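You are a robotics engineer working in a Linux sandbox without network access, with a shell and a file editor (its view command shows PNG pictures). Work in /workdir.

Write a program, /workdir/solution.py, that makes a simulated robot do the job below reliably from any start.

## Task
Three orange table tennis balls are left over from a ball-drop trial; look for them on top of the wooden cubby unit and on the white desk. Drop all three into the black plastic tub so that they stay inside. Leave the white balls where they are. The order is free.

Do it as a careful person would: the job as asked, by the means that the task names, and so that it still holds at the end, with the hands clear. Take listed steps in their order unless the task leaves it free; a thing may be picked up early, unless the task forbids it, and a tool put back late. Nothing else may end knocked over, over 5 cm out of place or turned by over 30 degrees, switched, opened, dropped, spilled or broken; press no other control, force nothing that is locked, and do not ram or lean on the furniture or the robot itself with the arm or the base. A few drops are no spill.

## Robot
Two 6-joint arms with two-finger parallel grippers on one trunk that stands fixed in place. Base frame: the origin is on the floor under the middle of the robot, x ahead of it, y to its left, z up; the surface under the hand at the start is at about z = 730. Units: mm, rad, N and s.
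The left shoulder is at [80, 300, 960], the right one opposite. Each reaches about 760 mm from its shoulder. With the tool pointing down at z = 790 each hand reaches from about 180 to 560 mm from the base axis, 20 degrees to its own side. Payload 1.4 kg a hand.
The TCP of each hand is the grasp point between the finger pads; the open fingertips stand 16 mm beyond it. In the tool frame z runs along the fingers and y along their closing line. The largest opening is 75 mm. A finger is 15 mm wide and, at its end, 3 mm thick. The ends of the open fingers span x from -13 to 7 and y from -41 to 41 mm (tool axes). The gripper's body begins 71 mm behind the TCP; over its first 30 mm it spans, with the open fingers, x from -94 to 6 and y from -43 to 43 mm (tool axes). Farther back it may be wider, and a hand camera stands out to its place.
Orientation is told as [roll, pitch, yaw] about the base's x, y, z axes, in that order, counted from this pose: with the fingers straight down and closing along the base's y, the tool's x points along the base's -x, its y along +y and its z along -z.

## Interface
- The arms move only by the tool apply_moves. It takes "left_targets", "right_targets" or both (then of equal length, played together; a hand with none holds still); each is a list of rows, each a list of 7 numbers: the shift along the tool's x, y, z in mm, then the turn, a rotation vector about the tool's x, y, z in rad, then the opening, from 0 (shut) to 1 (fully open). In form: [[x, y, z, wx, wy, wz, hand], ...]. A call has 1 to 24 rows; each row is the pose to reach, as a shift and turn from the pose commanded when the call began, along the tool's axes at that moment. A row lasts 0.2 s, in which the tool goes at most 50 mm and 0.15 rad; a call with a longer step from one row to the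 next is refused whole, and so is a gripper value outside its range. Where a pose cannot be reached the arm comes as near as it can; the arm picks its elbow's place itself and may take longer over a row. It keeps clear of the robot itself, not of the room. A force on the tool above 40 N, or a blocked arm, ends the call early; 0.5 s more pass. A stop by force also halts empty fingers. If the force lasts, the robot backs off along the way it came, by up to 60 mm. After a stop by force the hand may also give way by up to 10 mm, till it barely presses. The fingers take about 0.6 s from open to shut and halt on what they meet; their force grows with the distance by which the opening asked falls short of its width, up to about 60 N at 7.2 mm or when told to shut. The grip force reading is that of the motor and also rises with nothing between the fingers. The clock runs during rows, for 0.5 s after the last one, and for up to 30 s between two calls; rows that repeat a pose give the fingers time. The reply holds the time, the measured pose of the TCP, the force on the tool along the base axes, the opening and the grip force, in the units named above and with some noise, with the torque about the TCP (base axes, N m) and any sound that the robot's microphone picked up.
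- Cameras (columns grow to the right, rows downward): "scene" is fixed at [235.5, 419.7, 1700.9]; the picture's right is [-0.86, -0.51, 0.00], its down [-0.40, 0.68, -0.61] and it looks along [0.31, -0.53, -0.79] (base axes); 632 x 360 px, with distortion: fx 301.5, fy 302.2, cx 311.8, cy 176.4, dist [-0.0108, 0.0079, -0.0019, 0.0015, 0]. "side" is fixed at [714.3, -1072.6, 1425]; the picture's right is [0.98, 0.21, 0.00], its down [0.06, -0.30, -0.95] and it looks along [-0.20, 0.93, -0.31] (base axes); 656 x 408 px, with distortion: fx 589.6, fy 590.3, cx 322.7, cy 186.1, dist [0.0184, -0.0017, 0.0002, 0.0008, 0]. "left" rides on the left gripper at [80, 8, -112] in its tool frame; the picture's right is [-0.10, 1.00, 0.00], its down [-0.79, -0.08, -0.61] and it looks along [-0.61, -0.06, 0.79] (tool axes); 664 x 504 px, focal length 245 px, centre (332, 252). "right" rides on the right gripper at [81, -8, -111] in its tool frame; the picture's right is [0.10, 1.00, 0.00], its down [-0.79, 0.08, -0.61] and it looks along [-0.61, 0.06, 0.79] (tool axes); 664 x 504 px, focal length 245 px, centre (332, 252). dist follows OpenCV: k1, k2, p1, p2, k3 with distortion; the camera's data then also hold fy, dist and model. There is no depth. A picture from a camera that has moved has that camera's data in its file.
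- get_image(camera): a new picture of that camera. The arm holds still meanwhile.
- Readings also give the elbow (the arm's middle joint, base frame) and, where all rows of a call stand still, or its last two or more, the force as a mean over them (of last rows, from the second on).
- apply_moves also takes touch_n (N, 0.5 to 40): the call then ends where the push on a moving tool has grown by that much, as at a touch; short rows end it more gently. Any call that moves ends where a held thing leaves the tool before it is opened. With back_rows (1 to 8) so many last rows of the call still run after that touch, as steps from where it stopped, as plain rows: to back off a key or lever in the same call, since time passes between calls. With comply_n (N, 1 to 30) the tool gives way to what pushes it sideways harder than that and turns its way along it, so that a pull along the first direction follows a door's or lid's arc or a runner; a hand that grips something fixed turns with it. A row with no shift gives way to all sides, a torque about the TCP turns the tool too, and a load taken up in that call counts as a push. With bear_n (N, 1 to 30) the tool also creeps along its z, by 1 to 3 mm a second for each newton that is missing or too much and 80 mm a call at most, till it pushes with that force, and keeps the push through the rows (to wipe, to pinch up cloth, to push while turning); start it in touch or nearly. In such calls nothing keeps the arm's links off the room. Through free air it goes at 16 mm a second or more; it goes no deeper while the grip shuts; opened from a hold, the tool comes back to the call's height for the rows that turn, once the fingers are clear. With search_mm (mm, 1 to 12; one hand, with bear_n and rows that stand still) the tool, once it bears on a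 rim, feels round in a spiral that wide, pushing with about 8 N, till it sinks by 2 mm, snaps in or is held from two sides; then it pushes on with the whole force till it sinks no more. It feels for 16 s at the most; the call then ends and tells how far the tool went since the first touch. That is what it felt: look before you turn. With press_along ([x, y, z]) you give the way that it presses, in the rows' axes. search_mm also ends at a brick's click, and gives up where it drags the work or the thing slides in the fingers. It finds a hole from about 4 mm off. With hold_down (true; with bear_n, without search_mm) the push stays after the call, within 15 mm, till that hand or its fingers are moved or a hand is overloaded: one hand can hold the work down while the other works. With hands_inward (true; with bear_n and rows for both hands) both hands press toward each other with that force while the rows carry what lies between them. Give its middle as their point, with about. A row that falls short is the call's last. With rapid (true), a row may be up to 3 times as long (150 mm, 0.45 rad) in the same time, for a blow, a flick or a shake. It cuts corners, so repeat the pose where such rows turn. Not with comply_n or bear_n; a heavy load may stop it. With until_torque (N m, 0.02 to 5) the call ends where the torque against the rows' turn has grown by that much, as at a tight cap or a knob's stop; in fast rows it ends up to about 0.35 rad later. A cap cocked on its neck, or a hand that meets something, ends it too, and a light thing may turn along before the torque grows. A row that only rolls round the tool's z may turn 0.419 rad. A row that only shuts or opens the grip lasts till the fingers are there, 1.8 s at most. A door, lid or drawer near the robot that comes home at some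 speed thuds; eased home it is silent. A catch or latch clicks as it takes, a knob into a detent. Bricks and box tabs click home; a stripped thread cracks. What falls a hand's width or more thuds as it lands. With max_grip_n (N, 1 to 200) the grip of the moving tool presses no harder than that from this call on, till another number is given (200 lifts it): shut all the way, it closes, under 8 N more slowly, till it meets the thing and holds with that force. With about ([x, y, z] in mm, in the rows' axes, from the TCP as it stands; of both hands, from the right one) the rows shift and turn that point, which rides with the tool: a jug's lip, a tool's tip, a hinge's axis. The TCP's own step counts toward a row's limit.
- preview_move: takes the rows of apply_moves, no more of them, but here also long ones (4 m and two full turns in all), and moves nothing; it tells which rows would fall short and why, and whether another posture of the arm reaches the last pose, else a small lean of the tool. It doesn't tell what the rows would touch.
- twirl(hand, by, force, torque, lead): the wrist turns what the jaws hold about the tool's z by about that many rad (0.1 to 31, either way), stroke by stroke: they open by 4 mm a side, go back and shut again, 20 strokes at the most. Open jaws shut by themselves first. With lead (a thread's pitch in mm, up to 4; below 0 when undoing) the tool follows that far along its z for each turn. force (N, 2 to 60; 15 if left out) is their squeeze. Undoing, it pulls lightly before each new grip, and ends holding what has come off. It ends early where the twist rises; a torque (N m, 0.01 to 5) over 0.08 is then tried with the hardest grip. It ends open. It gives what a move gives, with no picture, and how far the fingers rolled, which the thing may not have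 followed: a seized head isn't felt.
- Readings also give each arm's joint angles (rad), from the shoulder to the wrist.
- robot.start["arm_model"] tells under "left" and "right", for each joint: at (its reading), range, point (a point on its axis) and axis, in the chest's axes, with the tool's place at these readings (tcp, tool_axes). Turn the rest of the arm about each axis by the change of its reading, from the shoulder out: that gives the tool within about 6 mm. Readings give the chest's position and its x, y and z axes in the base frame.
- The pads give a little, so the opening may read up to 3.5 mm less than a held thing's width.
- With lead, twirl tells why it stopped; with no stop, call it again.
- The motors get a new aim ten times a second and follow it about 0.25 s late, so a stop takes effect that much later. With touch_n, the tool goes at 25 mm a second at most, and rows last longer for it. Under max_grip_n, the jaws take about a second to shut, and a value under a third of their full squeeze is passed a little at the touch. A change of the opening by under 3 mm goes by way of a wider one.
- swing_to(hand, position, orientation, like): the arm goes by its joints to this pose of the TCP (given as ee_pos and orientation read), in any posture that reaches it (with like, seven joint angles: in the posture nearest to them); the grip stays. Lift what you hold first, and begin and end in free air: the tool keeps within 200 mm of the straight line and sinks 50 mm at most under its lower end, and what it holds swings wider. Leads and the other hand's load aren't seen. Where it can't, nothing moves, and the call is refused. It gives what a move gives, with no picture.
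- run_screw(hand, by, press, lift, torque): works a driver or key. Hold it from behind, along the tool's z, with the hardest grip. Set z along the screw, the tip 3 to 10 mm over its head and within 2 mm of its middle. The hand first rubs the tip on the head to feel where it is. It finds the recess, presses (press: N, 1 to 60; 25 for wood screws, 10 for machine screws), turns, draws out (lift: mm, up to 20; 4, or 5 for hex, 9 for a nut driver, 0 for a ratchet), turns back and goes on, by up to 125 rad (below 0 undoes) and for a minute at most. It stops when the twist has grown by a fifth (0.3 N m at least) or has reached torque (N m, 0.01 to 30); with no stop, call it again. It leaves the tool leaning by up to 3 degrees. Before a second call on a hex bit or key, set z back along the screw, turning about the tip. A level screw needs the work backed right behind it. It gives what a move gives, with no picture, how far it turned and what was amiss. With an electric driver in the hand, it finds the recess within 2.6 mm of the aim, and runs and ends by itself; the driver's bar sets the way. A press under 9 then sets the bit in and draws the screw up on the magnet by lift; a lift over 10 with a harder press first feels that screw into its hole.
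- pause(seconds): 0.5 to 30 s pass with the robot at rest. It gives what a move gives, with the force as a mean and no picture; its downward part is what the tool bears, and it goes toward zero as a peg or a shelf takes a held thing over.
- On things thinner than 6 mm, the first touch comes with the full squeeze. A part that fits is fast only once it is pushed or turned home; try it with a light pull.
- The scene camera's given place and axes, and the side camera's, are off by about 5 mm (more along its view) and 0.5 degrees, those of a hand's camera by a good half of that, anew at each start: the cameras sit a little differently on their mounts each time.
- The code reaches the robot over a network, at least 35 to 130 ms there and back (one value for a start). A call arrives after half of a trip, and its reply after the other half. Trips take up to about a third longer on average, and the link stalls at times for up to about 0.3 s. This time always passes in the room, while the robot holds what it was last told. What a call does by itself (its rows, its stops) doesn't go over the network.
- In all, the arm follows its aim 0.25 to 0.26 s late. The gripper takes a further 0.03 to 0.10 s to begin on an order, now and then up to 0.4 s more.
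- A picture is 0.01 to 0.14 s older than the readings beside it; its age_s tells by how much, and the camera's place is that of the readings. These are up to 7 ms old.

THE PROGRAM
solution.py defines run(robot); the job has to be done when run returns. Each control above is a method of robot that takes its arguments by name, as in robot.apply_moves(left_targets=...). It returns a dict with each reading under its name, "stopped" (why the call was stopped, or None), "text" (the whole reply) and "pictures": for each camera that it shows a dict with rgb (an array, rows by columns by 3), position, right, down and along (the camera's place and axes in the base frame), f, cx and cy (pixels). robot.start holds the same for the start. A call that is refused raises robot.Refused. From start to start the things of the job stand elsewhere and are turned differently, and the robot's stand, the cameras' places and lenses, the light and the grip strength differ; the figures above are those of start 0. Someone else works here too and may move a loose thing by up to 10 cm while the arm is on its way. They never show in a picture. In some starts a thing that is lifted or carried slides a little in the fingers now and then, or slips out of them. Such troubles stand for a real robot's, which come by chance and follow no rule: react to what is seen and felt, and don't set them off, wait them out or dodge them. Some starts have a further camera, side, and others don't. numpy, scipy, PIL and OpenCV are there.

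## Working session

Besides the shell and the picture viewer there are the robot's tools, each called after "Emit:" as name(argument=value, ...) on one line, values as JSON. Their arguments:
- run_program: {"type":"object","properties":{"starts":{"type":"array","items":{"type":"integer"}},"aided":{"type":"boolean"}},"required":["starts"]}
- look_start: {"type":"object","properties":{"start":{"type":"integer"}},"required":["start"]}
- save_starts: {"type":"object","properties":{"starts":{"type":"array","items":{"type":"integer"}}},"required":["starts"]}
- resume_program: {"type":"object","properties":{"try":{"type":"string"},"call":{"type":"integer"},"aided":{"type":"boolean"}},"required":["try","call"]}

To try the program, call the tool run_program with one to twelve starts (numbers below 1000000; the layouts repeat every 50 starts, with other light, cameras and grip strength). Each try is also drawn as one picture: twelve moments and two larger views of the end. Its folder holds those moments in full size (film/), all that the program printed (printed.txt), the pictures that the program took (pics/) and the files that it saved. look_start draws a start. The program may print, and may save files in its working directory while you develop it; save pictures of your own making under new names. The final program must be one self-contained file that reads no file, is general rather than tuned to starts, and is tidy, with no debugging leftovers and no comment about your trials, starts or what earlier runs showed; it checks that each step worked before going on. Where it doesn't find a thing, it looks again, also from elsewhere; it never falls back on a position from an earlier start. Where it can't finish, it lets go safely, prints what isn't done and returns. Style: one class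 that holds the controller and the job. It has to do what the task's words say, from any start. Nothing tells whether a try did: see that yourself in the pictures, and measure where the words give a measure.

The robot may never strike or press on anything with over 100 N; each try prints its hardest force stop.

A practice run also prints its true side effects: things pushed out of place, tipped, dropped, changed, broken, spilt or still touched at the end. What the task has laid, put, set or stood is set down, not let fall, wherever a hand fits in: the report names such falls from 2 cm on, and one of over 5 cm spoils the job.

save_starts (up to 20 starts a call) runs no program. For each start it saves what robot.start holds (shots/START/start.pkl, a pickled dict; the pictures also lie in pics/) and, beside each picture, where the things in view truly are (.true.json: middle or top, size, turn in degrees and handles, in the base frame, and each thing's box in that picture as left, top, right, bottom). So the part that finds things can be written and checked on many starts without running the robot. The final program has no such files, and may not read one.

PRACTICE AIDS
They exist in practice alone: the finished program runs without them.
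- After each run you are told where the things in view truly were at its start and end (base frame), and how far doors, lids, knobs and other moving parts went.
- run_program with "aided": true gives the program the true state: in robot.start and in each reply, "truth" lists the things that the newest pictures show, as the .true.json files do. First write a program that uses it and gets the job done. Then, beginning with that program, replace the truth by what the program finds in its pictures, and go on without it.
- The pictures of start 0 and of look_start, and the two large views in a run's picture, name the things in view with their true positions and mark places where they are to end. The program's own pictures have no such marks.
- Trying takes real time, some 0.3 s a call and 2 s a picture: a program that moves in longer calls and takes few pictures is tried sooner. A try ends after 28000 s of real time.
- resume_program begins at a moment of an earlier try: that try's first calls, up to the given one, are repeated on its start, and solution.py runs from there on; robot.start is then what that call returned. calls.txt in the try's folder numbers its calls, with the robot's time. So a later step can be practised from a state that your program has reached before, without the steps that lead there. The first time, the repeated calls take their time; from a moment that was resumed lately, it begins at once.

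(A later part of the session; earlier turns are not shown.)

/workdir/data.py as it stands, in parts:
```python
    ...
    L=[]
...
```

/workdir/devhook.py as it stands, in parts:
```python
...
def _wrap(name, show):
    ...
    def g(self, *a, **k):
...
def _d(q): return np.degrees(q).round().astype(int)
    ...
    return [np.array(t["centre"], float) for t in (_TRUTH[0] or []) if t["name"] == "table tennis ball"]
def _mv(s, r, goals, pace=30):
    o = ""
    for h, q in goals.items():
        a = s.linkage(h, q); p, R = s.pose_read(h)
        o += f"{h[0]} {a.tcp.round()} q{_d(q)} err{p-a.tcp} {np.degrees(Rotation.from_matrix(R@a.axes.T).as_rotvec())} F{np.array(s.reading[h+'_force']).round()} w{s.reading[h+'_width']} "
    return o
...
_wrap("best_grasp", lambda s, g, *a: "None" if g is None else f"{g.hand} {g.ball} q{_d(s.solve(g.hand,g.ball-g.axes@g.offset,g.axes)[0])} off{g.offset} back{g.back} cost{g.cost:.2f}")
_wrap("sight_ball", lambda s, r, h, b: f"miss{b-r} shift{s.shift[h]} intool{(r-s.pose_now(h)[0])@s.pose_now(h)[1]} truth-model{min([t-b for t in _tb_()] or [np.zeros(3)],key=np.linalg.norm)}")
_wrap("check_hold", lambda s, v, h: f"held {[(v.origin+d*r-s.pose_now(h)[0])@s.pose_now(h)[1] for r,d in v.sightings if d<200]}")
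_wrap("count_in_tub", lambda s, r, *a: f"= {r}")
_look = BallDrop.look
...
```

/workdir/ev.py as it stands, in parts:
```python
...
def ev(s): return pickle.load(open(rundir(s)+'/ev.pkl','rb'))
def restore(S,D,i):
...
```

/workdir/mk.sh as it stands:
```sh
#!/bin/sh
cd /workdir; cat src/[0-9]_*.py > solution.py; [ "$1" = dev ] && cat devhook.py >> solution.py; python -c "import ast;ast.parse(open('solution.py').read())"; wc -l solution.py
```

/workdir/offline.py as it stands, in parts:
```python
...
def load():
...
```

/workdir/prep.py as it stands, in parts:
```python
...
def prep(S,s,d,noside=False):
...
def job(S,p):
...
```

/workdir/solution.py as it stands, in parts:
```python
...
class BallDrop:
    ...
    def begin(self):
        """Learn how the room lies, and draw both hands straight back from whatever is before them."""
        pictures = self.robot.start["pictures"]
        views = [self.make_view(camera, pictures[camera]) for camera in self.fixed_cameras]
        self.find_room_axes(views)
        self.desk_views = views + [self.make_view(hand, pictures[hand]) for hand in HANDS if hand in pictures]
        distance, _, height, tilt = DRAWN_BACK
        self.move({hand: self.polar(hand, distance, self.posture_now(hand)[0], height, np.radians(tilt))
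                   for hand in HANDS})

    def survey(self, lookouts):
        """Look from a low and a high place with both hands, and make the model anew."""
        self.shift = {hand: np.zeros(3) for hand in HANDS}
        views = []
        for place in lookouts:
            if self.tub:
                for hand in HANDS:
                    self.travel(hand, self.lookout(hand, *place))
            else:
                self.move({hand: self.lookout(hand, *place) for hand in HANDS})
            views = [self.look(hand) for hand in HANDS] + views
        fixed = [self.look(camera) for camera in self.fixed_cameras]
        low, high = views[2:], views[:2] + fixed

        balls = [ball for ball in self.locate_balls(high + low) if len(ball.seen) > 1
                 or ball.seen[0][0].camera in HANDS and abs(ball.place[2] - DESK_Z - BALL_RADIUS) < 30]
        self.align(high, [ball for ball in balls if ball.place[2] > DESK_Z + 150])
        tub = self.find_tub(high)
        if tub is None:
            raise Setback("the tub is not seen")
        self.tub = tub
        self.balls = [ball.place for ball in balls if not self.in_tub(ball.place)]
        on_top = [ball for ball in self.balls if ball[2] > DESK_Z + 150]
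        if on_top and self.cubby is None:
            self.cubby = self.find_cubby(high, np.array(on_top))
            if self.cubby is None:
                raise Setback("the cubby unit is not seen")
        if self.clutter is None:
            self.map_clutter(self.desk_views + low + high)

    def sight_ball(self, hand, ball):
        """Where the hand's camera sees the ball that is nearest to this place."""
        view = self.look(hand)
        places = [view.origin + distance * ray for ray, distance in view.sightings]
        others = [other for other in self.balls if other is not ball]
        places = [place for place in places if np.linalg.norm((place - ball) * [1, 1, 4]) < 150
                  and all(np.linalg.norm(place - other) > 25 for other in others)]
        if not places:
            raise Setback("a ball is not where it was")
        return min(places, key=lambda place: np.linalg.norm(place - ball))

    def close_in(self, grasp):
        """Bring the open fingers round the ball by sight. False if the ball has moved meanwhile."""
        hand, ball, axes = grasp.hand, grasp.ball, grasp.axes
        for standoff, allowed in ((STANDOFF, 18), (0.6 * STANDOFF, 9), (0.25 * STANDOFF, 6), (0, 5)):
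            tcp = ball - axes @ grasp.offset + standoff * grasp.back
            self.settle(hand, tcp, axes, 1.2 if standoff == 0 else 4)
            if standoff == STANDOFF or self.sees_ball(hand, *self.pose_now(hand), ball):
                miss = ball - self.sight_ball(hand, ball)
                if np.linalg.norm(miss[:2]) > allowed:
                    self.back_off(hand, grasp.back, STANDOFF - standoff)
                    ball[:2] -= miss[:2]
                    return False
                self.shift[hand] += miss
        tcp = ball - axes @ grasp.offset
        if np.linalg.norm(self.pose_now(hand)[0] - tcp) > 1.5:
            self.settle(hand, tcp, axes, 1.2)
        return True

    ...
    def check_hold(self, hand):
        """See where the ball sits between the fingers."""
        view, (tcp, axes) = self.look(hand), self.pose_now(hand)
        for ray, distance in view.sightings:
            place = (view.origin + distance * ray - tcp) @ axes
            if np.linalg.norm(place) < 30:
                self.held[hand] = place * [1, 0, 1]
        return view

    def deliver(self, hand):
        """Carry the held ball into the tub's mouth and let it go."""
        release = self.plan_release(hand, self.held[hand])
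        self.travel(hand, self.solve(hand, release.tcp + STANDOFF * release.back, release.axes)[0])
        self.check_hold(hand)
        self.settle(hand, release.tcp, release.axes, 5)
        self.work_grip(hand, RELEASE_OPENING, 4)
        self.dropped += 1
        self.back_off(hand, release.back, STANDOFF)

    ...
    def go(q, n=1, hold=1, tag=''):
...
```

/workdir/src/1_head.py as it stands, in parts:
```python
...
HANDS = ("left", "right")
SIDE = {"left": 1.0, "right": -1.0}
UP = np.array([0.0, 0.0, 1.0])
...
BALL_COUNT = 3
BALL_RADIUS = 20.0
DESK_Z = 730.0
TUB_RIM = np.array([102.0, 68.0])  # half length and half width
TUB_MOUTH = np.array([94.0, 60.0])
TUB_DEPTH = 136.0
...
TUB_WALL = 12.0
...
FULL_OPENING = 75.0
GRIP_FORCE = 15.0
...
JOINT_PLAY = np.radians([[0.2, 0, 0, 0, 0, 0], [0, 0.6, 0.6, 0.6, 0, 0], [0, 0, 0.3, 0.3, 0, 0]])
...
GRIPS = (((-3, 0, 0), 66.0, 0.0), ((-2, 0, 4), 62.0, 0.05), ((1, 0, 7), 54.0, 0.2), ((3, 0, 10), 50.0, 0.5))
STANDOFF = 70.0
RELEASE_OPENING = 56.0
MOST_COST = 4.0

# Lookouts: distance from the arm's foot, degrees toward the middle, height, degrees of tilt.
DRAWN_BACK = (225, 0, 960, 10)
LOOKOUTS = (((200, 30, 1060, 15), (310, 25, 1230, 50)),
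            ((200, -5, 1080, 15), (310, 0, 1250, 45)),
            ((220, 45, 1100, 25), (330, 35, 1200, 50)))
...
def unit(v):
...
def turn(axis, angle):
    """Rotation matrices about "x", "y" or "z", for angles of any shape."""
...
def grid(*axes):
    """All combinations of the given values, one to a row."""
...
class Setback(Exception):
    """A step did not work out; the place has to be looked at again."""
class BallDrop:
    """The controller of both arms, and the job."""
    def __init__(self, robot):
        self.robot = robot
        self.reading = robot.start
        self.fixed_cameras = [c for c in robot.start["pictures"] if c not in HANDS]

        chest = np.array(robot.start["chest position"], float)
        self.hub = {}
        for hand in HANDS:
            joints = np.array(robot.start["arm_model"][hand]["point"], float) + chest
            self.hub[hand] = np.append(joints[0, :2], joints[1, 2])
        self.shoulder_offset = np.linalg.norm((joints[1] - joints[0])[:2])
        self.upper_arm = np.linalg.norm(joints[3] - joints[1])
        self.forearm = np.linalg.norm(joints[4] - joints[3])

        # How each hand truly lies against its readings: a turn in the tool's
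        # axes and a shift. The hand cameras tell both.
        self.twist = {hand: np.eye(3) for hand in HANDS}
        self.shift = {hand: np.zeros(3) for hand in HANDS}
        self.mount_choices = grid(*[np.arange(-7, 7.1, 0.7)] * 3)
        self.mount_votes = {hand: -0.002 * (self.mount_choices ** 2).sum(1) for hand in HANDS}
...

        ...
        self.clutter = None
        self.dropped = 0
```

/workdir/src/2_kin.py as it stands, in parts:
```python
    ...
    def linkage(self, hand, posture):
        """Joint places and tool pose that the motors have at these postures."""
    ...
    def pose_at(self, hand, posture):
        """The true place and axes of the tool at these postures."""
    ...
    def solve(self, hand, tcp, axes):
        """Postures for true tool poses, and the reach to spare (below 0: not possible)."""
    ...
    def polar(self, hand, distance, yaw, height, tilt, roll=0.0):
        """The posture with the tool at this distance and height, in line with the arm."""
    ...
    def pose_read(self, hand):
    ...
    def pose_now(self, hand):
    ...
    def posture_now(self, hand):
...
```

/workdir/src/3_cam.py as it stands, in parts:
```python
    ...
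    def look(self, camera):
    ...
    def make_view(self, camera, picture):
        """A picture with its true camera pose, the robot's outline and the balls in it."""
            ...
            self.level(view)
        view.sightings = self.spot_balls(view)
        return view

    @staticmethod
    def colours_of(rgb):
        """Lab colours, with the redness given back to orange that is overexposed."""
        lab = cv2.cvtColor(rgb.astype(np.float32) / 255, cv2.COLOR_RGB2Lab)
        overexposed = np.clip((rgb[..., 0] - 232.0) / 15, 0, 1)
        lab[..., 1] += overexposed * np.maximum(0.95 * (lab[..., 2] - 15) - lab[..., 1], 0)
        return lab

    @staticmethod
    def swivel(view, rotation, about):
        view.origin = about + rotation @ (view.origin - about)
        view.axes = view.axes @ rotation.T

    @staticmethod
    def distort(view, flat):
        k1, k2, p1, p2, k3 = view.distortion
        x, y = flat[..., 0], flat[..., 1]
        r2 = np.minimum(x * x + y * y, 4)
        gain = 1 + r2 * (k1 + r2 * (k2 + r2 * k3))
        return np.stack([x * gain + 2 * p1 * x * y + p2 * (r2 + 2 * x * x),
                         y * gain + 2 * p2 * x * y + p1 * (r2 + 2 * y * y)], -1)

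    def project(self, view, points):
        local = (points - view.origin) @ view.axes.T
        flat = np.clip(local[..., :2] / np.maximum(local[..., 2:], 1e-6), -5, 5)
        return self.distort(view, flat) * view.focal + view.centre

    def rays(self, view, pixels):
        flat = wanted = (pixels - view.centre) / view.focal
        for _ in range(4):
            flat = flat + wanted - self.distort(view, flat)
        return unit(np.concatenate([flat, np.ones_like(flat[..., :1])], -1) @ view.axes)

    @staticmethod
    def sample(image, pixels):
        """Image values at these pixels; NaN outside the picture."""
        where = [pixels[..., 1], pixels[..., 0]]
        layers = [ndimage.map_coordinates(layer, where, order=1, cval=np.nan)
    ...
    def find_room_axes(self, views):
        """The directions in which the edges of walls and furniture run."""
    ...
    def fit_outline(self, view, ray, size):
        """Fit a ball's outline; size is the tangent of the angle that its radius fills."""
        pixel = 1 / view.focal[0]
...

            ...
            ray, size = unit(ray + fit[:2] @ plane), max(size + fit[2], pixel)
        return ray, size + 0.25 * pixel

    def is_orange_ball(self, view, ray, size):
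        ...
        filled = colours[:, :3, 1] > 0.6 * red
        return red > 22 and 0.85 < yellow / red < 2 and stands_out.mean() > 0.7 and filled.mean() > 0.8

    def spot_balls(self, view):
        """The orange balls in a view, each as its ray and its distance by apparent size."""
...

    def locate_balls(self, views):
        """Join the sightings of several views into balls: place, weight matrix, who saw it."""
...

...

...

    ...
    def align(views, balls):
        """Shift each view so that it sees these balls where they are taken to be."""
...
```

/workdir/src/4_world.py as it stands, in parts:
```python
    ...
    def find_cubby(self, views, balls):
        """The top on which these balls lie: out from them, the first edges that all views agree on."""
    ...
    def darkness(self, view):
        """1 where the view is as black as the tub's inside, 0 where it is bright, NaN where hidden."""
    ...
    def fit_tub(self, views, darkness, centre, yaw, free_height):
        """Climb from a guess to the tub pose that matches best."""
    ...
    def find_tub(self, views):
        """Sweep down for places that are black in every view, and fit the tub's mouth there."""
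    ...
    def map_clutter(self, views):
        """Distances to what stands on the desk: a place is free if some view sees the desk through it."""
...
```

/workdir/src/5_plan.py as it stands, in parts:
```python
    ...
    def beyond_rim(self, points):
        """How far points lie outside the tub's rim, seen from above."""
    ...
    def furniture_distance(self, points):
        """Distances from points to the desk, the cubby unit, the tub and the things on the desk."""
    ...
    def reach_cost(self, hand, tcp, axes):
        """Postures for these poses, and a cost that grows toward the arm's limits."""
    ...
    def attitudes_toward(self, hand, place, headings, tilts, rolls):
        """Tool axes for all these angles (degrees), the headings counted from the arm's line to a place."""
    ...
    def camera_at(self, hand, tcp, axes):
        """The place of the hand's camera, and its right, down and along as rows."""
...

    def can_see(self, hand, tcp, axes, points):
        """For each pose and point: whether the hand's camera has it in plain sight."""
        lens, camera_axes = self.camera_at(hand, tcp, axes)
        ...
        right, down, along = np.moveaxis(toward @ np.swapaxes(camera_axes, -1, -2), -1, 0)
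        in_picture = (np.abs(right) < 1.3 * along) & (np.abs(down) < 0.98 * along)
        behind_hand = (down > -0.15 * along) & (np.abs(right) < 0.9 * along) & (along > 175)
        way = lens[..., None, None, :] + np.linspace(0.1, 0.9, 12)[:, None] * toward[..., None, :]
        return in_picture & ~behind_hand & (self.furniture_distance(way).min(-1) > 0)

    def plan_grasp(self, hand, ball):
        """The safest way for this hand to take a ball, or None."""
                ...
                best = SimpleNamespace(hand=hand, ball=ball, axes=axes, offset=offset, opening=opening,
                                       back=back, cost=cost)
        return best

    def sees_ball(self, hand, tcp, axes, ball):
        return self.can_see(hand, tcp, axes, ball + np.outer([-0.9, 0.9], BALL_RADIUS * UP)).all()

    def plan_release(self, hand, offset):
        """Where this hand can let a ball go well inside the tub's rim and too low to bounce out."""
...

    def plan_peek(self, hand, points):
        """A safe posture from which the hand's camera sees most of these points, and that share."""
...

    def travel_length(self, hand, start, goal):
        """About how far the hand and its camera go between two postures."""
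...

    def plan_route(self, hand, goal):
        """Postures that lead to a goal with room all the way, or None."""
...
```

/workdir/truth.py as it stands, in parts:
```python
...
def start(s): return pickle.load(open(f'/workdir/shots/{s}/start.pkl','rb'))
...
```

```bash
cd /workdir && python - <<'EOF'
h=open('src/1_head.py').read()
h=h.replace("np.arange(-7, 7.1, 0.7)","np.arange(-9, 9.1, 0.75)")
h=h.replace("        self.dropped = 0\n","        self.last_grasp = None\n        self.failures = []\n        self.dropped = 0\n        self.counted = 0\n")
h=h.replace("MOST_COST = 4.0\n","MOST_COST = 4.0\nMOST_STEPS = 30\n")
open('src/1_head.py','w').write(h)

s=open('src/3_cam.py').read()
s=s.replace("""        view.sightings = self.spot_balls(view)
        return view
""","""        view.sightings, view.in_hand = [], None
        for ray, distance in self.spot_balls(view):
            place = view.origin + distance * ray
            holders = [hand for hand in HANDS if self.held[hand] is not None
                       and np.linalg.norm(place - self.pose_now(hand)[0]) < (30 if hand == camera else 0.2 * distance)]
            if not holders:
                view.sightings.append((ray, distance))
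            elif camera in holders:
                view.in_hand = place
        return view
""")
s=s.replace('''        """Fit a ball's outline; size is the tangent of the angle that its radius fills."""''','''        """Fit a ball's outline: its ray, its size as a tangent, and the share of it that is seen."""''')
s=s.replace("        return ray, size + 0.25 * pixel\n","        return ray, size + 0.25 * pixel, np.mean(total / ((edge ** 3).sum(1) + 1e-9))\n")
a=s.index("    def spot_balls"); b=s.index("    def locate_balls")
s=s[:a]+'''    @staticmethod
    def round_parts(patch):
        """Outlines of what may be balls in a patch: all of it, or two or three that overlap."""
        area = cv2.contourArea(patch)
        roundness = area / (np.pi * cv2.minEnclosingCircle(patch)[1] ** 2)
        parts = [patch[:, 0]] if 16 < area < 20000 and roundness > 0.42 else []
        if 150 < area < 20000 and 0.3 < roundness < 0.75:
            corner = patch.min((0, 1)) - 1
            mask = np.zeros((patch.max((0, 1)) - corner + 2)[::-1], np.uint8)
            depth = cv2.distanceTransform(cv2.fillPoly(mask, [patch - corner], 1), cv2.DIST_L2, 5)
            while len(parts) < 4 and np.pi * depth.max() ** 2 > 0.2 * area:
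                _, radius, _, middle = cv2.minMaxLoc(depth)
                parts.append(corner + middle + radius * turn("z", np.arange(0, 6.2, 0.4))[:, :2, 0])
                cv2.circle(depth, middle, int(radius), 0, -1)
        return parts

    def spot_balls(self, view):
        """The orange balls in a view, each as its ray and its distance by apparent size."""
        red = cv2.GaussianBlur(view.lab[..., 1], (0, 0), 1.0)
        red[view.lab[..., 2] < 0.6 * red] = 0
        fits, tried, found = [], [], []
        for level in range(17, 62, 3):
            patches = cv2.findContours((red > level).astype(np.uint8), cv2.RETR_EXTERNAL, cv2.CHAIN_APPROX_NONE)[0]
            for outline in (part for patch in patches for part in self.round_parts(patch)):
                rim = self.rays(view, outline)
                ray = unit(rim.mean(0))
                size = np.percentile(np.linalg.norm(rim - ray, axis=1), 70) + 0.5 / view.focal[0]
                if all(np.linalg.norm(ray - r) > 0.3 * s or abs(size / s - 1) > 0.2 for r, s in tried):
                    tried.append((ray, size))
                    fits.append(self.fit_outline(view, ray, size))
        for ray, size, _ in sorted(fits, key=lambda fit: -fit[2]):
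            if (all(np.linalg.norm(ray - r) > 0.9 * max(s, size) for r, s in found)
                    and self.is_orange_ball(view, ray, size)):
                found.append((ray, size))
        return [(ray, BALL_RADIUS * np.hypot(1, size) / size) for ray, size in found]

'''+s[b:]
s=s.replace("and stands_out.mean() > 0.7","and stands_out.mean() > 0.6")
open('src/3_cam.py','w').write(s)

p=open('src/5_plan.py').read()
p=p.replace('''        way = lens[..., None, None, :] + np.linspace(0.1, 0.9, 12)[:, None] * toward[..., None, :]
        return in_picture & ~behind_hand & (self.furniture_distance(way).min(-1) > 0)
''','''        return in_picture & ~behind_hand
''')
p=p.replace('''    def can_see(self, hand, tcp, axes, points):
        """For each pose and point: whether the hand's camera has it in plain sight."""''','''    def in_picture(self, hand, tcp, axes, points):
        """For each pose and point: whether it lies in the hand camera's picture, clear of the hand."""''')
p=p.replace("        in_picture = (np.abs","        inside = (np.abs").replace("return in_picture & ~behind_hand","return inside & ~behind_hand")
p=p.replace('''        return self.can_see(hand, tcp, axes, ball + np.outer([-0.9, 0.9], BALL_RADIUS * UP)).all()
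''','''        poles = ball + np.outer([-0.8, 0.8], BALL_RADIUS * UP)
        way = np.linspace(self.camera_at(hand, tcp, axes)[0], poles[0], 25)[:-3]
        return self.in_picture(hand, tcp, axes, poles).all() and self.furniture_distance(way).min() > 0
''')
a=p.index("    def plan_peek"); b=p.index("    def travel_length")
p=p[:a]+'''    def plan_peek(self, hand):
        """A safe posture from which the hand's camera sees most of the tub's floor, or None."""
        middle = self.tub.centre
        floor = middle + grid(np.linspace(-66, 66, 7), [-32, 0, 32], [24 - TUB_DEPTH]) @ turn("z", self.tub.yaw).T
        outward = unit((middle - self.hub[hand]) * [1, 1, 0])
        axes = self.attitudes_toward(hand, middle, [-25, 0, 25], np.arange(20, 81, 6), np.arange(-90, 91, 30))
        places = middle + grid(np.arange(-120, 91, 15), [-60, -30, 0, 30, 60], np.arange(50, 201, 30)) @ np.array(
            [outward, np.cross(UP, outward), UP])
        tcp, axes = np.repeat(places, len(axes), 0), np.tile(axes, (len(places), 1, 1))
        postures, cost = self.reach_cost(hand, tcp, axes)
        tcp, axes, postures, cost = (part[cost < 0.5] for part in (tcp, axes, postures, cost))
        if not len(cost):
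            return None
        lens = self.camera_at(hand, tcp, axes)[0][:, None]
        crossing = floor + (lens - floor) * (TUB_DEPTH - 24) / (lens - floor)[..., 2:]
        seen = self.in_picture(hand, tcp, axes, floor) & (lens[..., 2] > middle[2] + 40)
        cost = 0.2 * cost - (seen * np.clip((-self.beyond_rim(crossing) - 2) / 20, 0, 1)).mean(1)
        few = np.argsort(cost)[:400]
        risk = self.risk(hand, postures[few], FULL_OPENING, slack=8)
        best = np.argmin(cost[few] + risk + 9 * (risk > 0.2))
        return postures[few[best]] if risk[best] <= 0.2 else None

'''+p[b:]
open('src/5_plan.py','w').write(p)
EOF
cat > src/6_move.py <<'EOF'

    # -------------------------------------------------------------------- motion

    def send(self, rows):
        """Play rows; a stop, or a ball gone from the fingers, is a setback."""
        targets = {hand + "_targets": np.asarray(part, float).tolist() for hand, part in rows.items()}
        try:
            self.reading = self.robot.apply_moves(**targets, max_grip_n=GRIP_FORCE)
        except self.robot.Refused as refusal:
            raise Setback(f"a move was refused: {refusal}") from refusal
        for hand in rows:
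            if self.held[hand] is not None and abs(self.reading[hand + "_width"] - 2 * BALL_RADIUS + 2) > 8:
                self.held[hand] = None
                raise Setback(f"the {hand} hand holds no ball")
        if self.reading["stopped"]:
            raise Setback(f"a move was stopped: {self.reading['stopped']}")

    def take_up_play(self, hand, step):
        """What to add to a change of posture for the big joints that turn back in it."""
        turns, before = np.array([step[0], step[1], step[2] - step[1]]), self.sliding[hand]
        self.sliding[hand] = np.where(np.abs(turns) > 0.008, np.sign(turns), before)
        return (self.sliding[hand] - before) @ JOINT_PLAY

    def move(self, goals, pace=12.0):
        """Take hands to postures along straight lines in joint space, at up to pace mm a row."""
        starts = {hand: self.posture_now(hand) for hand in goals}
        count = int(1.3 * max(self.travel_length(hand, starts[hand], goals[hand]) for hand in goals) / pace) + 1
        if count > 23:
            self.move({hand: (starts[hand] + goals[hand]) / 2 for hand in goals}, pace)
            self.move(goals, pace)
            return
        share = np.arange(1, count + 1) / count
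        share = np.append(share - 0.3 * np.sin(2 * np.pi * share) / (2 * np.pi), 1.0)[:, None]
        rows = {}
        for hand, goal in goals.items():
            (tcp, axes), step = self.pose_read(hand), goal - starts[hand]
            arm = self.linkage(hand, starts[hand] + share * step + self.take_up_play(hand, step))
            grip = 0.0 if self.held[hand] is not None else self.opening[hand] / FULL_OPENING
            rows[hand] = np.c_[(arm.tcp - tcp) @ axes, Rotation.from_matrix(axes.T @ arm.axes).as_rotvec(),
                               np.full(len(share), grip)]
        self.send(rows)
        for hand, goal in goals.items():
            if np.linalg.norm(self.pose_now(hand)[0] - self.pose_at(hand, goal)[0]) > 35:
                raise Setback(f"the {hand} hand did not get where it was sent")

    def move_to(self, hand, tcp, axes):
        self.move({hand: self.solve(hand, tcp, axes)[0]})

    def move_by(self, hand, step):
        tcp, axes = self.pose_now(hand)
        self.move_to(hand, tcp + step, axes)

    def work_grip(self, hand, opening):
        """Open the fingers to this width, or with 0 shut them on a ball."""
        if opening:
            self.held[hand], self.opening[hand] = None, opening
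        self.send({hand: [[0, 0, 0, 0, 0, 0, opening / FULL_OPENING]] * 3})

    def travel(self, hand, goal):
        route = self.plan_route(hand, goal)
        if route is None:
            raise Setback(f"the {hand} hand has no free way")
        for posture in route:
            self.move({hand: posture}, 30.0 if self.held[hand] is None else 24.0)

    def travel_to(self, hand, tcp, axes):
        """Travel to a pose; the hand's shift holds only near where it was measured."""
        if np.linalg.norm(tcp - self.pose_now(hand)[0]) > 250:
            self.shift[hand] = np.zeros(3)
        self.travel(hand, self.solve(hand, tcp, axes)[0])

    def trim(self, hand, offset, target, tolerance):
        """Bring a point of the tool in line with a target by the wrist, whose joints stick least.

        Returns where the target then lies from that point, in the tool's axes.
        """
        def miss_at(tcp, axes):
            return ((target - tcp)[..., None, :] @ axes)[..., 0, :] - offset

        for _ in range(4):
            miss, posture = miss_at(*self.pose_now(hand)), self.posture_now(hand)
            if np.linalg.norm(miss[:2]) < tolerance:
                break
            trials = miss_at(*self.pose_at(hand, posture + 0.01 * np.eye(6)[3:5]))
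            slope = (trials - miss_at(*self.pose_at(hand, posture)))[:, :2].T / 0.01
            posture[3:5] -= np.clip(np.linalg.solve(slope, miss[:2]), -0.03, 0.03)
            self.move({hand: posture})
        return miss_at(*self.pose_now(hand))
EOF
cat > src/7_job.py <<'EOF'

    # ------------------------------------------------------------ looking around

    def lookout(self, hand, distance, inward, height, tilt):
        return self.polar(hand, distance, -SIDE[hand] * np.radians(inward), height, np.radians(tilt))

    def park(self, hand):
        self.travel(hand, self.lookout(hand, *LOOKOUTS[0][1]))

    def in_tub(self, place):
        return self.beyond_rim(place) < 0 and -TUB_DEPTH - 20 < place[2] - self.tub.centre[2] < 0

    def begin(self):
        """Learn how the room lies, and draw both hands straight back from whatever is before them."""
        pictures = self.robot.start["pictures"]
        views = [self.make_view(camera, pictures[camera]) for camera in self.fixed_cameras]
        self.find_room_axes(views)
        self.desk_views = views + [self.make_view(hand, pictures[hand]) for hand in HANDS if hand in pictures]
        distance, _, height, tilt = DRAWN_BACK
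        self.move({hand: self.polar(hand, distance, self.posture_now(hand)[0], height, np.radians(tilt))
                   for hand in HANDS}, 30.0)

    def survey(self, lookouts):
        """Look from a low and a high place with both hands, and find the balls and the tub anew."""
        self.shift = {hand: np.zeros(3) for hand in HANDS}
        self.opening = {hand: FULL_OPENING for hand in HANDS}
        views = []
        for place in lookouts:
            if self.clutter is None:
                self.move({hand: self.lookout(hand, *place) for hand in HANDS}, 30.0)
            else:
                for hand in HANDS:
                    self.travel(hand, self.lookout(hand, *place))
            views += [self.look(hand) for hand in HANDS]
        low, high = views[:2], views[2:] + [self.look(camera) for camera in self.fixed_cameras]

        balls = [ball for ball in self.locate_balls(high + low) if len(ball.seen) > 1
                 or ball.seen[0][0].camera in HANDS and self.rests_level(ball.place)]
        self.align(high, [ball for ball in balls if ball.place[2] > DESK_Z + 250])
        self.balls = [ball.place for ball in balls]
        tub = self.find_tub(high)
        if tub is None:
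            raise Setback("the tub is not seen")
        self.tub = tub
        self.balls = [ball for ball in self.balls if not self.in_tub(ball)]
        on_top = [ball for ball in self.balls if ball[2] > DESK_Z + 150]
        if self.cubby is None and on_top:
            self.cubby = self.find_cubby(high, np.array(on_top))
        if self.cubby is None:
            raise Setback("the cubby unit is not seen")
        if self.clutter is None:
            self.map_clutter(self.desk_views + low + high)
        self.dropped = min(self.dropped, max(BALL_COUNT - len(self.balls), 0))

    def rests_level(self, place):
        """Whether a ball at this place would lie on the desk or on the cubby unit."""
        levels = [DESK_Z] + ([self.cubby.middle[2]] if self.cubby else [])
        return any(abs(place[2] - BALL_RADIUS - level) < 30 for level in levels)

    def count_in_tub(self, hand):
        """Look into the tub and count the balls on its floor."""
        posture = self.plan_peek(hand)
        if posture is not None:
            self.opening[hand] = FULL_OPENING
            self.travel(hand, posture)
            view = self.look(hand)
            places = [view.origin + distance * ray for ray, distance in view.sightings]
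            self.counted = max(self.counted, sum(map(self.in_tub, places)))
        self.park(hand)

    # ------------------------------------------------------------------- picking

    def best_grasp(self):
        """The easiest grasp by a hand that also reaches the tub; what failed before counts against it."""
        options = []
        for hand in HANDS if self.balls else ():
            release = self.plan_release(hand, np.array(GRIPS[1][0], float))
            for ball in self.balls if release else ():
                failed = sum(1 + (other == hand) for other, place in self.failures
                             if np.linalg.norm(place - ball) < 15)
                grasp = self.plan_grasp(hand, ball) if failed < 6 else None
                if grasp:
                    options.append((grasp.cost + release.cost + 0.5 * failed, grasp))
        return min(options, key=lambda option: option[0])[1] if options else None

    @staticmethod
    def grasp_pose(grasp, standoff):
        return grasp.ball - grasp.axes @ grasp.offset + standoff * grasp.back, grasp.axes

    def sight_ball(self, hand, ball, allowed):
        """Correct the hand's place by the ball as its camera sees it. False if the ball has moved."""
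        view = self.look(hand)
        others = [other for other in self.balls if other is not ball]
        places = [view.origin + distance * ray for ray, distance in view.sightings]
        misses = [ball - place for place in places if np.linalg.norm((ball - place) * [1, 1, 5]) < 150
                  and all(np.linalg.norm(place - other) > 25 for other in others)]
        if not misses:
            raise Setback("a ball is not where it was")
        miss = min(misses, key=np.linalg.norm)
        if np.linalg.norm(miss[:2]) > allowed:
            ball[:2] -= miss[:2]
            return False
        self.shift[hand] += miss
        return True

    def get_ready(self, grasp):
        """Go to where the approach begins and see the ball from there; plan anew as often as needed."""
        hand, ball = grasp.hand, grasp.ball
        for _ in range(4):
            self.opening[hand] = grasp.opening
            self.travel_to(hand, *self.grasp_pose(grasp, STANDOFF))
            if self.sight_ball(hand, ball, 18):
                posture, spare = self.solve(hand, *self.grasp_pose(grasp, 0))
                if spare > 0 and self.risk(hand, posture, grasp.opening, target=ball) < grasp.risk + 0.2:
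                    return grasp
            grasp = self.plan_grasp(hand, ball)
            if grasp is None:
                break
        raise Setback(f"the {hand} hand finds no way to a ball")

    def close_in(self, grasp):
        """Bring the open fingers round the ball by sight. False if the ball has moved meanwhile."""
        hand, ball = grasp.hand, grasp.ball

        def still_there(allowed):
            return not self.sees_ball(hand, *self.pose_now(hand), ball) or self.sight_ball(hand, ball, allowed)

        for standoff, allowed in ((0.65 * STANDOFF, 10), (0.35 * STANDOFF, 8), (2, 6)):
            tcp, axes = self.grasp_pose(grasp, standoff)
            self.move_to(hand, tcp + 2 * UP, axes)
            if not still_there(allowed):
                return False
        miss = self.trim(hand, grasp.offset, ball, 1.2)
        for _ in range(3):
            if miss[2] < 3 - 0.15 * grasp.offset[2]:
                break
            self.move_by(hand, miss[2] * self.pose_now(hand)[1][:, 2])
            miss = self.trim(hand, grasp.offset, ball, 1.2)
        if np.abs(miss[:2]).max() > 5 or grasp.offset[2] + miss[2] > 13:
            raise Setback(f"the {hand} hand does not get round a ball")
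        return still_there(6)

    def pick(self, grasp):
        """Take a ball, lift it and see that it is held."""
        hand, ball = grasp.hand, grasp.ball
        self.failures.append((hand, ball.copy()))
        for _ in range(3):
            grasp = self.get_ready(grasp)
            try:
                if self.close_in(grasp):
                    self.balls = [other for other in self.balls if other is not ball]
                    self.held[hand], self.last_grasp = grasp.offset, grasp
                    self.work_grip(hand, 0)
            finally:
                self.back_off(grasp)
            if self.held[hand] is not None:
                self.check_hold(hand)
                self.failures.pop()
                return
            grasp = self.plan_grasp(hand, ball)
            if grasp is None:
                break
        raise Setback(f"the {hand} hand could not take a ball")

    def back_off(self, grasp):
        """Leave a ball's place the way the hand came; empty fingers open first."""
        hand = grasp.hand
        if self.held[hand] is None and self.reading[hand + "_width"] < grasp.opening - 5:
            self.work_grip(hand, grasp.opening)
        left = (self.grasp_pose(grasp, STANDOFF)[0] - self.pose_now(hand)[0]) @ grasp.back
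        self.move_by(hand, 4 * UP + np.clip(left, 0, STANDOFF) * grasp.back)

    def check_hold(self, hand):
        """See where the ball sits between the fingers."""
        view, (tcp, axes) = self.look(hand), self.pose_now(hand)
        if view.in_hand is not None:
            self.held[hand] = (view.in_hand - tcp) @ axes * [1, 0, 1]
        return view

    def put_back(self, hand):
        """Set a ball that can't be delivered down where it was taken from."""
        grasp = self.last_grasp
        grasp.offset = self.held[hand]
        self.travel_to(hand, *self.grasp_pose(grasp, STANDOFF))
        for standoff in (0.4 * STANDOFF, 0):
            self.move_to(hand, *self.grasp_pose(grasp, standoff))
        self.work_grip(hand, grasp.opening)
        self.back_off(grasp)

    # ---------------------------------------------------------------- delivering

    def sight_tub(self, hand, view):
        """Correct the hand's place by the tub's mouth as its camera sees it. False if it has moved."""
        dark = [self.darkness(view)]
        fit = self.fit_tub([view], dark, self.tub.centre, self.tub.yaw, True)
        miss = self.tub.centre - fit.centre
        if fit.score > 0.15 and np.linalg.norm(miss) < 18:
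            self.shift[hand] += miss
            return True
        return False

    def deliver(self, hand, tub_just_seen):
        """Carry the held ball into the tub's mouth and let it go."""
        release = self.plan_release(hand, self.held[hand])
        if release is None:
            self.put_back(hand)
            raise Setback(f"the {hand} hand does not reach the tub")
        self.travel_to(hand, release.tcp + STANDOFF * release.back, release.axes)
        if not self.sight_tub(hand, self.check_hold(hand)) and not tub_just_seen:
            raise Setback("the tub is not where it was")
        try:
            for standoff in (0.4 * STANDOFF, 0):
                self.move_to(hand, release.tcp + standoff * release.back, release.axes)
            self.trim(hand, np.zeros(3), release.tcp, 5)
            tcp, axes = self.pose_now(hand)
            ball = tcp + axes @ self.held[hand]
            if self.beyond_rim(ball) > -TUB_WALL - BALL_RADIUS or ball[2] > self.tub.centre[2] + 50:
                raise Setback("the ball is not over the tub's mouth")
            self.work_grip(hand, RELEASE_OPENING)
            self.dropped += 1
        finally:
            self.move_by(hand, STANDOFF * release.back)
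        self.count_in_tub(hand)

    # ----------------------------------------------------------------------- job

    def work(self):
        """Pick and deliver till all balls are in; after each setback look at the whole place again."""
        surveys, in_vain, outdated = 0, 0, True
        for _ in range(MOST_STEPS):
            just_seen, outdated = outdated, False
            try:
                if just_seen:
                    surveys += 1
                    self.survey(LOOKOUTS[in_vain % len(LOOKOUTS)])
                holder = next((hand for hand in HANDS if self.held[hand] is not None), None)
                grasp = None if holder else self.best_grasp()
                if holder:
                    self.deliver(holder, just_seen)
                elif grasp:
                    self.pick(grasp)
                elif just_seen and not self.balls and self.dropped >= BALL_COUNT:
                    return
                elif just_seen:
                    self.count_in_tub("right")
                    raise Setback("no ball is in sight and in reach")
                else:
                    outdated = True
                if self.counted >= BALL_COUNT:
                    return
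                in_vain = 0
            except Setback as setback:
                print(f"Looking again: {setback}.")
                outdated, in_vain = True, in_vain + 1
                if in_vain > 5:
                    return

    def finish(self):
        """Leave the hands empty and clear, and tell what is not done."""
        for hand in HANDS if self.clutter is not None else ():
            try:
                if self.held[hand] is not None:
                    self.put_back(hand)
                self.park(hand)
            except Setback as setback:
                print(f"Not done: the {hand} hand is not drawn back ({setback}).")
        missing = BALL_COUNT - max(self.dropped, self.counted)
        if missing > 0:
            print(f"Not done: {missing} of the {BALL_COUNT} orange balls did not get into the tub.")
        else:
            print(f"All {BALL_COUNT} orange balls are dropped into the tub; {self.counted} are seen lying in it.")

    def run(self):
        try:
            self.begin()
        except Setback as setback:
            print(f"Going on from where the hands are: {setback}.")
        self.work()
        self.finish()


def run(robot):
    BallDrop(robot).run()
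EOF
python - <<'EOF'
p=open('/workdir/src/5_plan.py').read()
p=p.replace("""                                       back=back, cost=cost)
        return best
""","""                                       back=back, cost=cost)
        if best:
            posture = self.solve(hand, *self.grasp_pose(best, 0))[0]
            best.risk = self.risk(hand, posture, best.opening, target=ball)
        return best
""")
open('/workdir/src/5_plan.py','w').write(p)
d=open('/workdir/devhook.py').read()
d=d.replace("def _mv(s, r, goals, pace=30):","def _mv(s, r, goals, pace=12):")
d=d.replace('''_wrap("sight_ball", lambda s, r, h, b: f"miss{b-r} shift{s.shift[h]} intool{(r-s.pose_now(h)[0])@s.pose_now(h)[1]} truth-model''','''_wrap("sight_tub", lambda s, r, h, v: f"{r} shift{s.shift[h]}")
_wrap("trim", lambda s, r, *a: f"{r}")
_wrap("get_ready", lambda s, g, *a: f"q{_d(s.solve(g.hand,*s.grasp_pose(g,0))[0])} spare{s.solve(g.hand,*s.grasp_pose(g,0))[1]:.0f} off{g.offset} cost{g.cost:.2f} risk{g.risk:.2f} mount{s.mount_choices[s.mount_votes[g.hand].argmax()]}")
for _n in ("pick","deliver","close_in","travel"): _wrap(_n, lambda *a, **k: "")
_wrap("sight_ball", lambda s, r, h, b, al: f"{r} shift{s.shift[h]} intool{(b-s.pose_now(h)[0])@s.pose_now(h)[1]} truth-model''')
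d=d.replace('''f"held {[(v.origin+d*r-s.pose_now(h)[0])@s.pose_now(h)[1] for r,d in v.sightings if d<200]}"''','''f"held {None if v.in_hand is None else (v.in_hand-s.pose_now(h)[0])@s.pose_now(h)[1]}"''')
d=d.replace('f"= {r}")','f"= {s.counted}")')
open('/workdir/devhook.py','w').write(d)
EOF
python prep.py && python t12.py && cat > t18.py <<'EOF'
from ev import *; from offline import load; import time
np.set_printoptions(precision=1,suppress=True,linewidth=200)
S=load(); D=ev('006_start2')
for i in (11,12,17,18,24,25):
    j,v=restore(S,D,i); t0=time.time(); print(i,[(v.origin+r*d).round() for r,d in j.spot_balls(v)],round(time.time()-t0,1))
    if i in(11,17,24):
        f=j.fit_tub([v],[j.darkness(v)],j.tub.centre,j.tub.yaw,True); print('   tub',j.tub.centre-f.centre,np.degrees(f.yaw).round(),round(f.score,2),j.shift['right'])
for h in S.HANDS:
    t0=time.time(); q=j.plan_peek(h); print(np.degrees(q),j.camera_at(h,*j.pose_at(h,q))[0],time.time()-t0)
EOF
python t18.py
```

```text
hand possible 75.0 hits [68. 73. 73. 70.] fp [ 5.  4. 18. 50.] bias [0.021 0.029 0.041 0.054] rms [0.046 0.059 0.07  0.09 ]
fixed possible 67.0 hits [63. 65. 65. 63.] fp [ 1.  8. 12. 26.] bias [0.007 0.002 0.002 0.007] rms [0.03  0.021 0.03  0.053]
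11 [array([ 595.,  -17., 1058.]), array([ 598., -153., 1090.]), array([ 656.,  249., 1024.]), array([ 689.,  289., 1035.])] 0.3
   tub [-6.  -4.5 -7.5] -1.0 0.34 [1.4 1.5 7.7]
12 [array([ 619.,  -10., 1044.]), array([ 612.,   74., 1057.])] 0.4
17 [array([ 605.,   66., 1047.]), array([ 580., -135., 1098.])] 0.3
   tub [-4.5  7.5  4.5] 2.0 0.49 [-1.3 -6.2 -5.2]
18 [array([ 623.,   80., 1032.]), array([ 796., -116.,  845.]), array([ 722., -174.,  881.])] 0.3
24 [array([ 585., -144., 1090.]), array([ 707., -113.,  912.]), array([ 709., -165.,  890.])] 0.2
   tub [-4.5  4.5  9. ] -1.0 0.45 [-2.1 -7.  -7.9]
25 [array([ 690., -173.,  907.]), array([ 790., -115.,  847.]), array([ 980., -285.,  631.])] 0.1AttributeError: 'NoneType' object has no attribute 'degrees'

The above exception was the direct cause of the following exception:

Traceback (most recent call last):
  File "/workdir/t18.py", line 9, in <module>
    t0=time.time(); q=j.plan_peek(h); print(np.degrees(q),j.camera_at(h,*j.pose_at(h,q))[0],time.time()-t0)
                                            ~~~~~~~~~~^^^
TypeError: loop of ufunc does not support argument 0 of type NoneType which has no callable degrees method
```

```bash
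cd /workdir && sed -i 's/^for h in S.HANDS:/for h in ["right"]:/' t18.py && python t18.py | tail -1; python t7.py "91,57.5"; cat > t19.py <<'EOF'
from prep import *; from ev import *
np.set_printoptions(precision=2,suppress=True,linewidth=200)
S=load(); P=pickle.load(open('tmp/prep.pkl','rb')); n=0
for s,p in P.items():
    j=job(S,p); T=balls(s)
    for k,v in p['V'].items():
        if k[1] not in S.HANDS: continue
        F=[]; f0=j.fit_outline; j.fit_outline=lambda *a: F.append(f0(*a)) or F[-1]
        out=j.spot_balls(v); del j.fit_outline
        for t in T:
            D=np.linalg.norm(t-v.origin); c=[(round(20/sz/D-1,2),round(su,2),j.is_orange_ball(v,r,sz)) for r,sz,su in F if np.linalg.norm(np.cross(t-v.origin,r))<25]
            ch=[d/D-1 for r,d in out if np.linalg.norm(np.cross(t-v.origin,r))<25]
            if ch and max(np.abs(ch))>.08: print(s,k,round(D),np.array(ch),[(float(a),float(b),int(o)) for a,b,o in c])
EOF
python t19.py
```

```text
[ 29.4  54.   32.   56.7   9.1 -79.4] [ 532.6 -183.8 1234.8] 0.599480152130127
0 [1. 8. 7.]  | [ 4 -2 -4] 0 0.47 | [ 9  0 -7] 0 0.49 | [ 5 -1 -6] 0 0.52 3.1
1 [ 6.  2. -3.]  | [-1  1 -2] 0 0.44 | [ 4 -3 -5] 0 0.48 | [ 2  2 -3] 0 0.50 3.0
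17 [5. 1. 2.]  | [-1  1 -2] -1 0.35 | [-2 -3 -2] -0 0.31 | [-2 -3 -2] -0 0.47 3.3
2 [0. 0. 4.]  | [ 1  0 -2] 0 0.48 | [ 0  1 -2] 0 0.51 | [ 0  0 -2] -0 0.49 2.9
20 [-0. -4.  4.]  | [ 1  0 -2] -1 0.47 | [ 0 -1 -2] -0 0.45 | [-3 -1 -1] 0 0.54 3.0
25 [0. 3. 8.]  | [-3 -1  0] -2 0.39 | [ 6 -5 -5] 0 0.40 | [ 0  2 -2] -0 0.46 2.9
28 [-0. -4.  6.]  | [-2  2 -2] -1 0.45 | [-1  4 -3] 0 0.44 | [-8  2  1] 1 0.42 3.1
3 [-2.  3.  3.]  | [ 1  2 -2] -1 0.47 | [ 2  0 -3] 0 0.54 | [ 5  2 -5] -0 0.54 3.2
4 [ 1. -3.  4.]  | [ 1  1 -1] 0 0.49 | [ 3  1 -3] -1 0.49 | [ 0  1 -1] 0 0.52 2.9
5 [-4.  3.  2.]  | [ 1  0 -2] -0 0.35 | [ 3 -1 -3] 1 0.36 | [ 1 -1 -2] -1 0.46 2.9
8 [0. 0. 5.]  | [ 0 -1 -2] -1 0.49 | [ 0 -2 -2] -1 0.49 | [ 0 -1 -2] -1 0.54 3.0
9 [2. 0. 2.]  | [-1  0 -2] -0 0.47 | [-1 -2 -4] -1 0.47 | [-6 -4  1] -1 0.47 3.1
0 ('high', 'left') 537 [0.63] [(0.1, 0.53, 1), (0.63, 0.56, 1), (0.09, 0.53, 1)]
0 ('high', 'left') 458 [0.19] [(0.02, 0.58, 1), (0.02, 0.58, 1), (0.35, 0.58, 1), (0.03, 0.6, 1), (0.19, 0.62, 1), (0.98, 0.48, 1), (1.04, 0.48, 1), (0.97, 0.43, 1), (1.0, 0.49, 1)]
1 ('low', 'left') 571 [0.12] [(0.01, 0.76, 1), (0.01, 0.76, 1), (0.12, 0.78, 1)]
1 ('high', 'left') 577 [0.08] [(0.08, 0.58, 1), (0.05, 0.58, 1), (0.06, 0.58, 1)]
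17 ('high', 'left') 538 [0.21] [(0.01, 0.63, 1), (0.01, 0.63, 1), (0.21, 0.68, 1)]
2 ('high', 'right') 477 [0.09] [(0.02, 0.68, 1), (0.02, 0.68, 1), (0.46, 0.5, 1), (0.09, 0.72, 1), (0.56, 0.42, 1)]
20 ('high', 'left') 679 [0.47] [(0.27, 0.91, 0), (0.47, 0.85, 1)]
20 ('high', 'right') 550 [0.24] [(0.03, 0.58, 1), (0.03, 0.58, 1), (0.36, 0.52, 1), (0.04, 0.56, 1), (0.24, 0.59, 1)]
25 ('high', 'left') 476 [0.08] [(-0.01, 0.58, 1), (-0.01, 0.59, 1), (0.35, 0.51, 1), (0.24, 0.51, 1), (0.08, 0.62, 1), (0.59, 0.48, 1), (1.57, 0.48, 1)]
28 ('low', 'right') 659 [0.88] [(0.88, 0.53, 1)]
28 ('high', 'right') 607 [0.11] [(0.09, 0.63, 1), (0.09, 0.61, 1), (0.11, 0.64, 1), (0.21, 0.64, 1), (0.09, 0.63, 1)]
28 ('high', 'right') 677 [0.16] [(-0.37, 0.4, 0), (0.07, 0.76, 1), (0.16, 0.77, 1)]
4 ('low', 'right') 556 [0.85] [(-0.18, 0.43, 0), (0.85, 0.52, 1)]
```

```bash
cd /workdir && python - <<'EOF'
s=open('src/3_cam.py').read()
s=s.replace("key=lambda fit: -fit[2])","key=lambda fit: -fit[2] - 0.6 * np.log(fit[1]))").replace("stands_out.mean() > 0.6 ","stands_out.mean() > 0.67 ")
open('src/3_cam.py','w').write(s)
h=open('src/1_head.py').read().replace("[94.0, 60.0]","[93.5, 59.5]"); open('src/1_head.py','w').write(h)
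s=open('src/7_job.py').read()
s=s.replace('''    def in_tub(self, place):
        return self.beyond_rim(place) < 0 and -TUB_DEPTH - 20 < place[2] - self.tub.centre[2] < 0
''','''    def seen_in_tub(self, view, ray, distance):
        """Whether a sighting goes through the tub's mouth and ends below it."""
        to_rim = (self.tub.centre[2] - view.origin[2]) / min(ray[2], -1e-6)
        return 0 < to_rim < distance and self.beyond_rim(view.origin + to_rim * ray) < 0
''')
s=s.replace('''        self.balls = [ball for ball in self.balls if not self.in_tub(ball)]
''','''        self.balls = [ball.place for ball in balls if not any(
            self.seen_in_tub(view, ray, np.linalg.norm(ball.place - view.origin)) for view, ray in ball.seen)]
''')
s=s.replace('''            view = self.look(hand)
            places = [view.origin + distance * ray for ray, distance in view.sightings]
            self.counted = max(self.counted, sum(map(self.in_tub, places)))
''','''            view, count = self.look(hand), 0
            for ray, distance in view.sightings:
                if self.seen_in_tub(view, ray, distance):
                    to_floor = (self.tub.centre[2] - TUB_DEPTH + 24 - view.origin[2]) / ray[2]
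                    mirrored = self.beyond_rim(view.origin + to_floor * ray) > -BALL_RADIUS
                    count += not mirrored and 0.8 < distance / to_floor < 1.4
            self.counted = max(self.counted, count)
''')
open('src/7_job.py','w').write(s)
EOF
python t12.py; python t18.py | head -9; ./mk.sh dev; cat > lg.sh <<'EOF'
#!/bin/sh
# compact log of the last run of a start
d=$(ls -d /workdir/runs/*_start$1 | tail -1); echo "== $d"; grep -vE "${2:-look#| move |work_grip . 56|heard: thud$}" $d/dev.txt | sed 's/array//g; s/  */ /g' | cut -c1-${3:-190}
EOF
chmod +x lg.sh
```

```text
hand possible 76.0 hits [68. 74. 75. 67.] fp [ 5.  3. 13. 48.] bias [0.016 0.017 0.021 0.039] rms [0.03  0.032 0.042 0.068]
fixed possible 67.0 hits [63. 66. 65. 58.] fp [ 0.  9. 14. 23.] bias [ 0.003 -0.    -0.002 -0.   ] rms [0.024 0.016 0.023 0.039]
11 [array([ 598., -153., 1090.]), array([ 595.,  -17., 1058.]), array([ 604.,   70., 1059.])] 0.3
   tub [-6. -3. -6.] 0.0 0.34 [1.4 1.5 7.7]
12 [array([ 619.,  -10., 1044.]), array([ 612.,   74., 1057.])] 0.3
17 [array([ 580., -135., 1098.]), array([ 605.,   66., 1047.])] 0.2
   tub [-4.5  7.5  4.5] 0.0 0.5 [-1.3 -6.2 -5.2]
18 [array([ 623.,   80., 1032.]), array([ 692., -173.,  907.]), array([ 708., -115.,  916.])] 0.3
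24 [array([ 585., -144., 1090.]), array([ 707., -113.,  912.]), array([ 701., -166.,  895.])] 0.2
   tub [-3.   6.   7.5] -1.0 0.47 [-2.1 -7.  -7.9]
25 [array([ 690., -173.,  907.]), array([ 709., -116.,  914.]), array([ 760., -224.,  839.])] 0.1
1282 solution.py
```

Emit:
run_program(starts=[0,17], aided=true)

```text
start 0: the program ran to its end; ended at 232 s after 123 calls; force stops 0; side effects: none; picture: runs/008_start0/film.png
truly, at the start (base frame, mm): table tennis ball middle [667.0, 5.0, 1046.0], turned 3.0 degrees; plastic tub middle [638.0, -133.0, 956.0], turned -90.0 degrees; table tennis ball middle [619.0, 113.0, 1046.0], turned 178.0 degrees; table tennis ball middle [474.0, -48.0, 750.0], turned -148.0 degrees; mug middle [350.0, -380.0, 777.0], turned -50.0 degrees; washer middle [369.0, 263.0, 746.0], turned -58.0 degrees; nut middle [385.0, 296.0, 738.0], turned -122.0 degrees; nut middle [388.0, 255.0, 743.0], turned -45.0 degrees; wing nut middle [373.0, 262.0, 741.0], turned -140.0 degrees; nut middle [394.0, 267.0, 738.0], turned 175.0 degrees; bolt middle [379.0, 242.0, 742.0], turned -175.0 degrees; nut middle [419.0, 253.0, 738.0], turned 80.0 degrees; steel dish middle [385.0, 250.0, 740.0], turned -90.0 degrees; washer middle [398.0, 222.0, 746.0], turned 141.0 degrees; nut middle [398.0, 229.0, 742.0], turned -39.0 degrees; washer middle [370.0, 230.0, 740.0], turned 161.0 degrees
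truly, at the end (base frame, mm): table tennis ball middle [632.0, -140.0, 912.0], turned -14.0 degrees; plastic tub middle [638.0, -133.0, 956.0], turned -90.0 degrees; table tennis ball middle [683.0, -160.0, 912.0], turned 102.0 degrees; table tennis ball middle [702.0, -124.0, 912.0], turned 91.0 degrees; ball tube cap middle [580.0, -290.0, 868.0], turned -90.0 degrees
truly, parts that move: glue gun power button slides from 0 (shut) to 2 (open) mm: -0 at the start, -0 to -0 on the way, -0 at the end; glue gun trigger slides from 0 (shut) to 7 (open) mm: -0 at the start, -0 to -0 on the way, -0 at the end
Looking again: a ball is not where it was.
Looking again: the left hand did not get where it was sent.
Looking again: a ball is not where it was.
All 3 orange balls are dropped into the tub; 3 are seen lying in it.

start 17: the program ran to its end; ended at 154 s after 83 calls; force stops 0; side effects: none; picture: runs/008_start17/film.png
truly, at the start (base frame, mm): table tennis ball middle [603.0, -4.0, 1046.0], turned -85.0 degrees; plastic tub middle [638.0, -133.0, 956.0], turned -90.0 degrees; table tennis ball middle [697.0, 66.0, 1046.0], turned -149.0 degrees; table tennis ball middle [432.0, -140.0, 750.0], turned -72.0 degrees; mug middle [350.0, -380.0, 777.0], turned -50.0 degrees; washer middle [369.0, 263.0, 746.0], turned -58.0 degrees; nut middle [385.0, 296.0, 738.0], turned -122.0 degrees; nut middle [388.0, 255.0, 743.0], turned -45.0 degrees; nut middle [394.0, 267.0, 738.0], turned 175.0 degrees; wing nut middle [373.0, 262.0, 741.0], turned -140.0 degrees; bolt middle [379.0, 242.0, 742.0], turned -175.0 degrees; nut middle [419.0, 253.0, 738.0], turned 80.0 degrees; steel dish middle [385.0, 250.0, 740.0], turned -90.0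 degrees; washer middle [398.0, 222.0, 746.0], turned 141.0 degrees; nut middle [398.0, 229.0, 742.0], turned -39.0 degrees; washer middle [370.0, 230.0, 740.0], turned 161.0 degrees
truly, at the end (base frame, mm): table tennis ball middle [585.0, -118.0, 912.0], turned 77.0 degrees; plastic tub middle [638.0, -133.0, 956.0], turned -90.0 degrees; table tennis ball middle [705.0, -151.0, 912.0], turned 146.0 degrees; table tennis ball middle [705.0, -107.0, 912.0], turned -34.0 degrees; ball tube cap middle [580.0, -290.0, 868.0], turned -90.0 degrees
truly, parts that move: glue gun power button slides from 0 (shut) to 2 (open) mm: -0 at the start, -0 to -0 on the way, -0 at the end; glue gun trigger slides from 0 (shut) to 7 (open) mm: -0 at the start, -0 to -0 on the way, -0 at the end
All 3 orange balls are dropped into the tub; 3 are seen lying in it.
```

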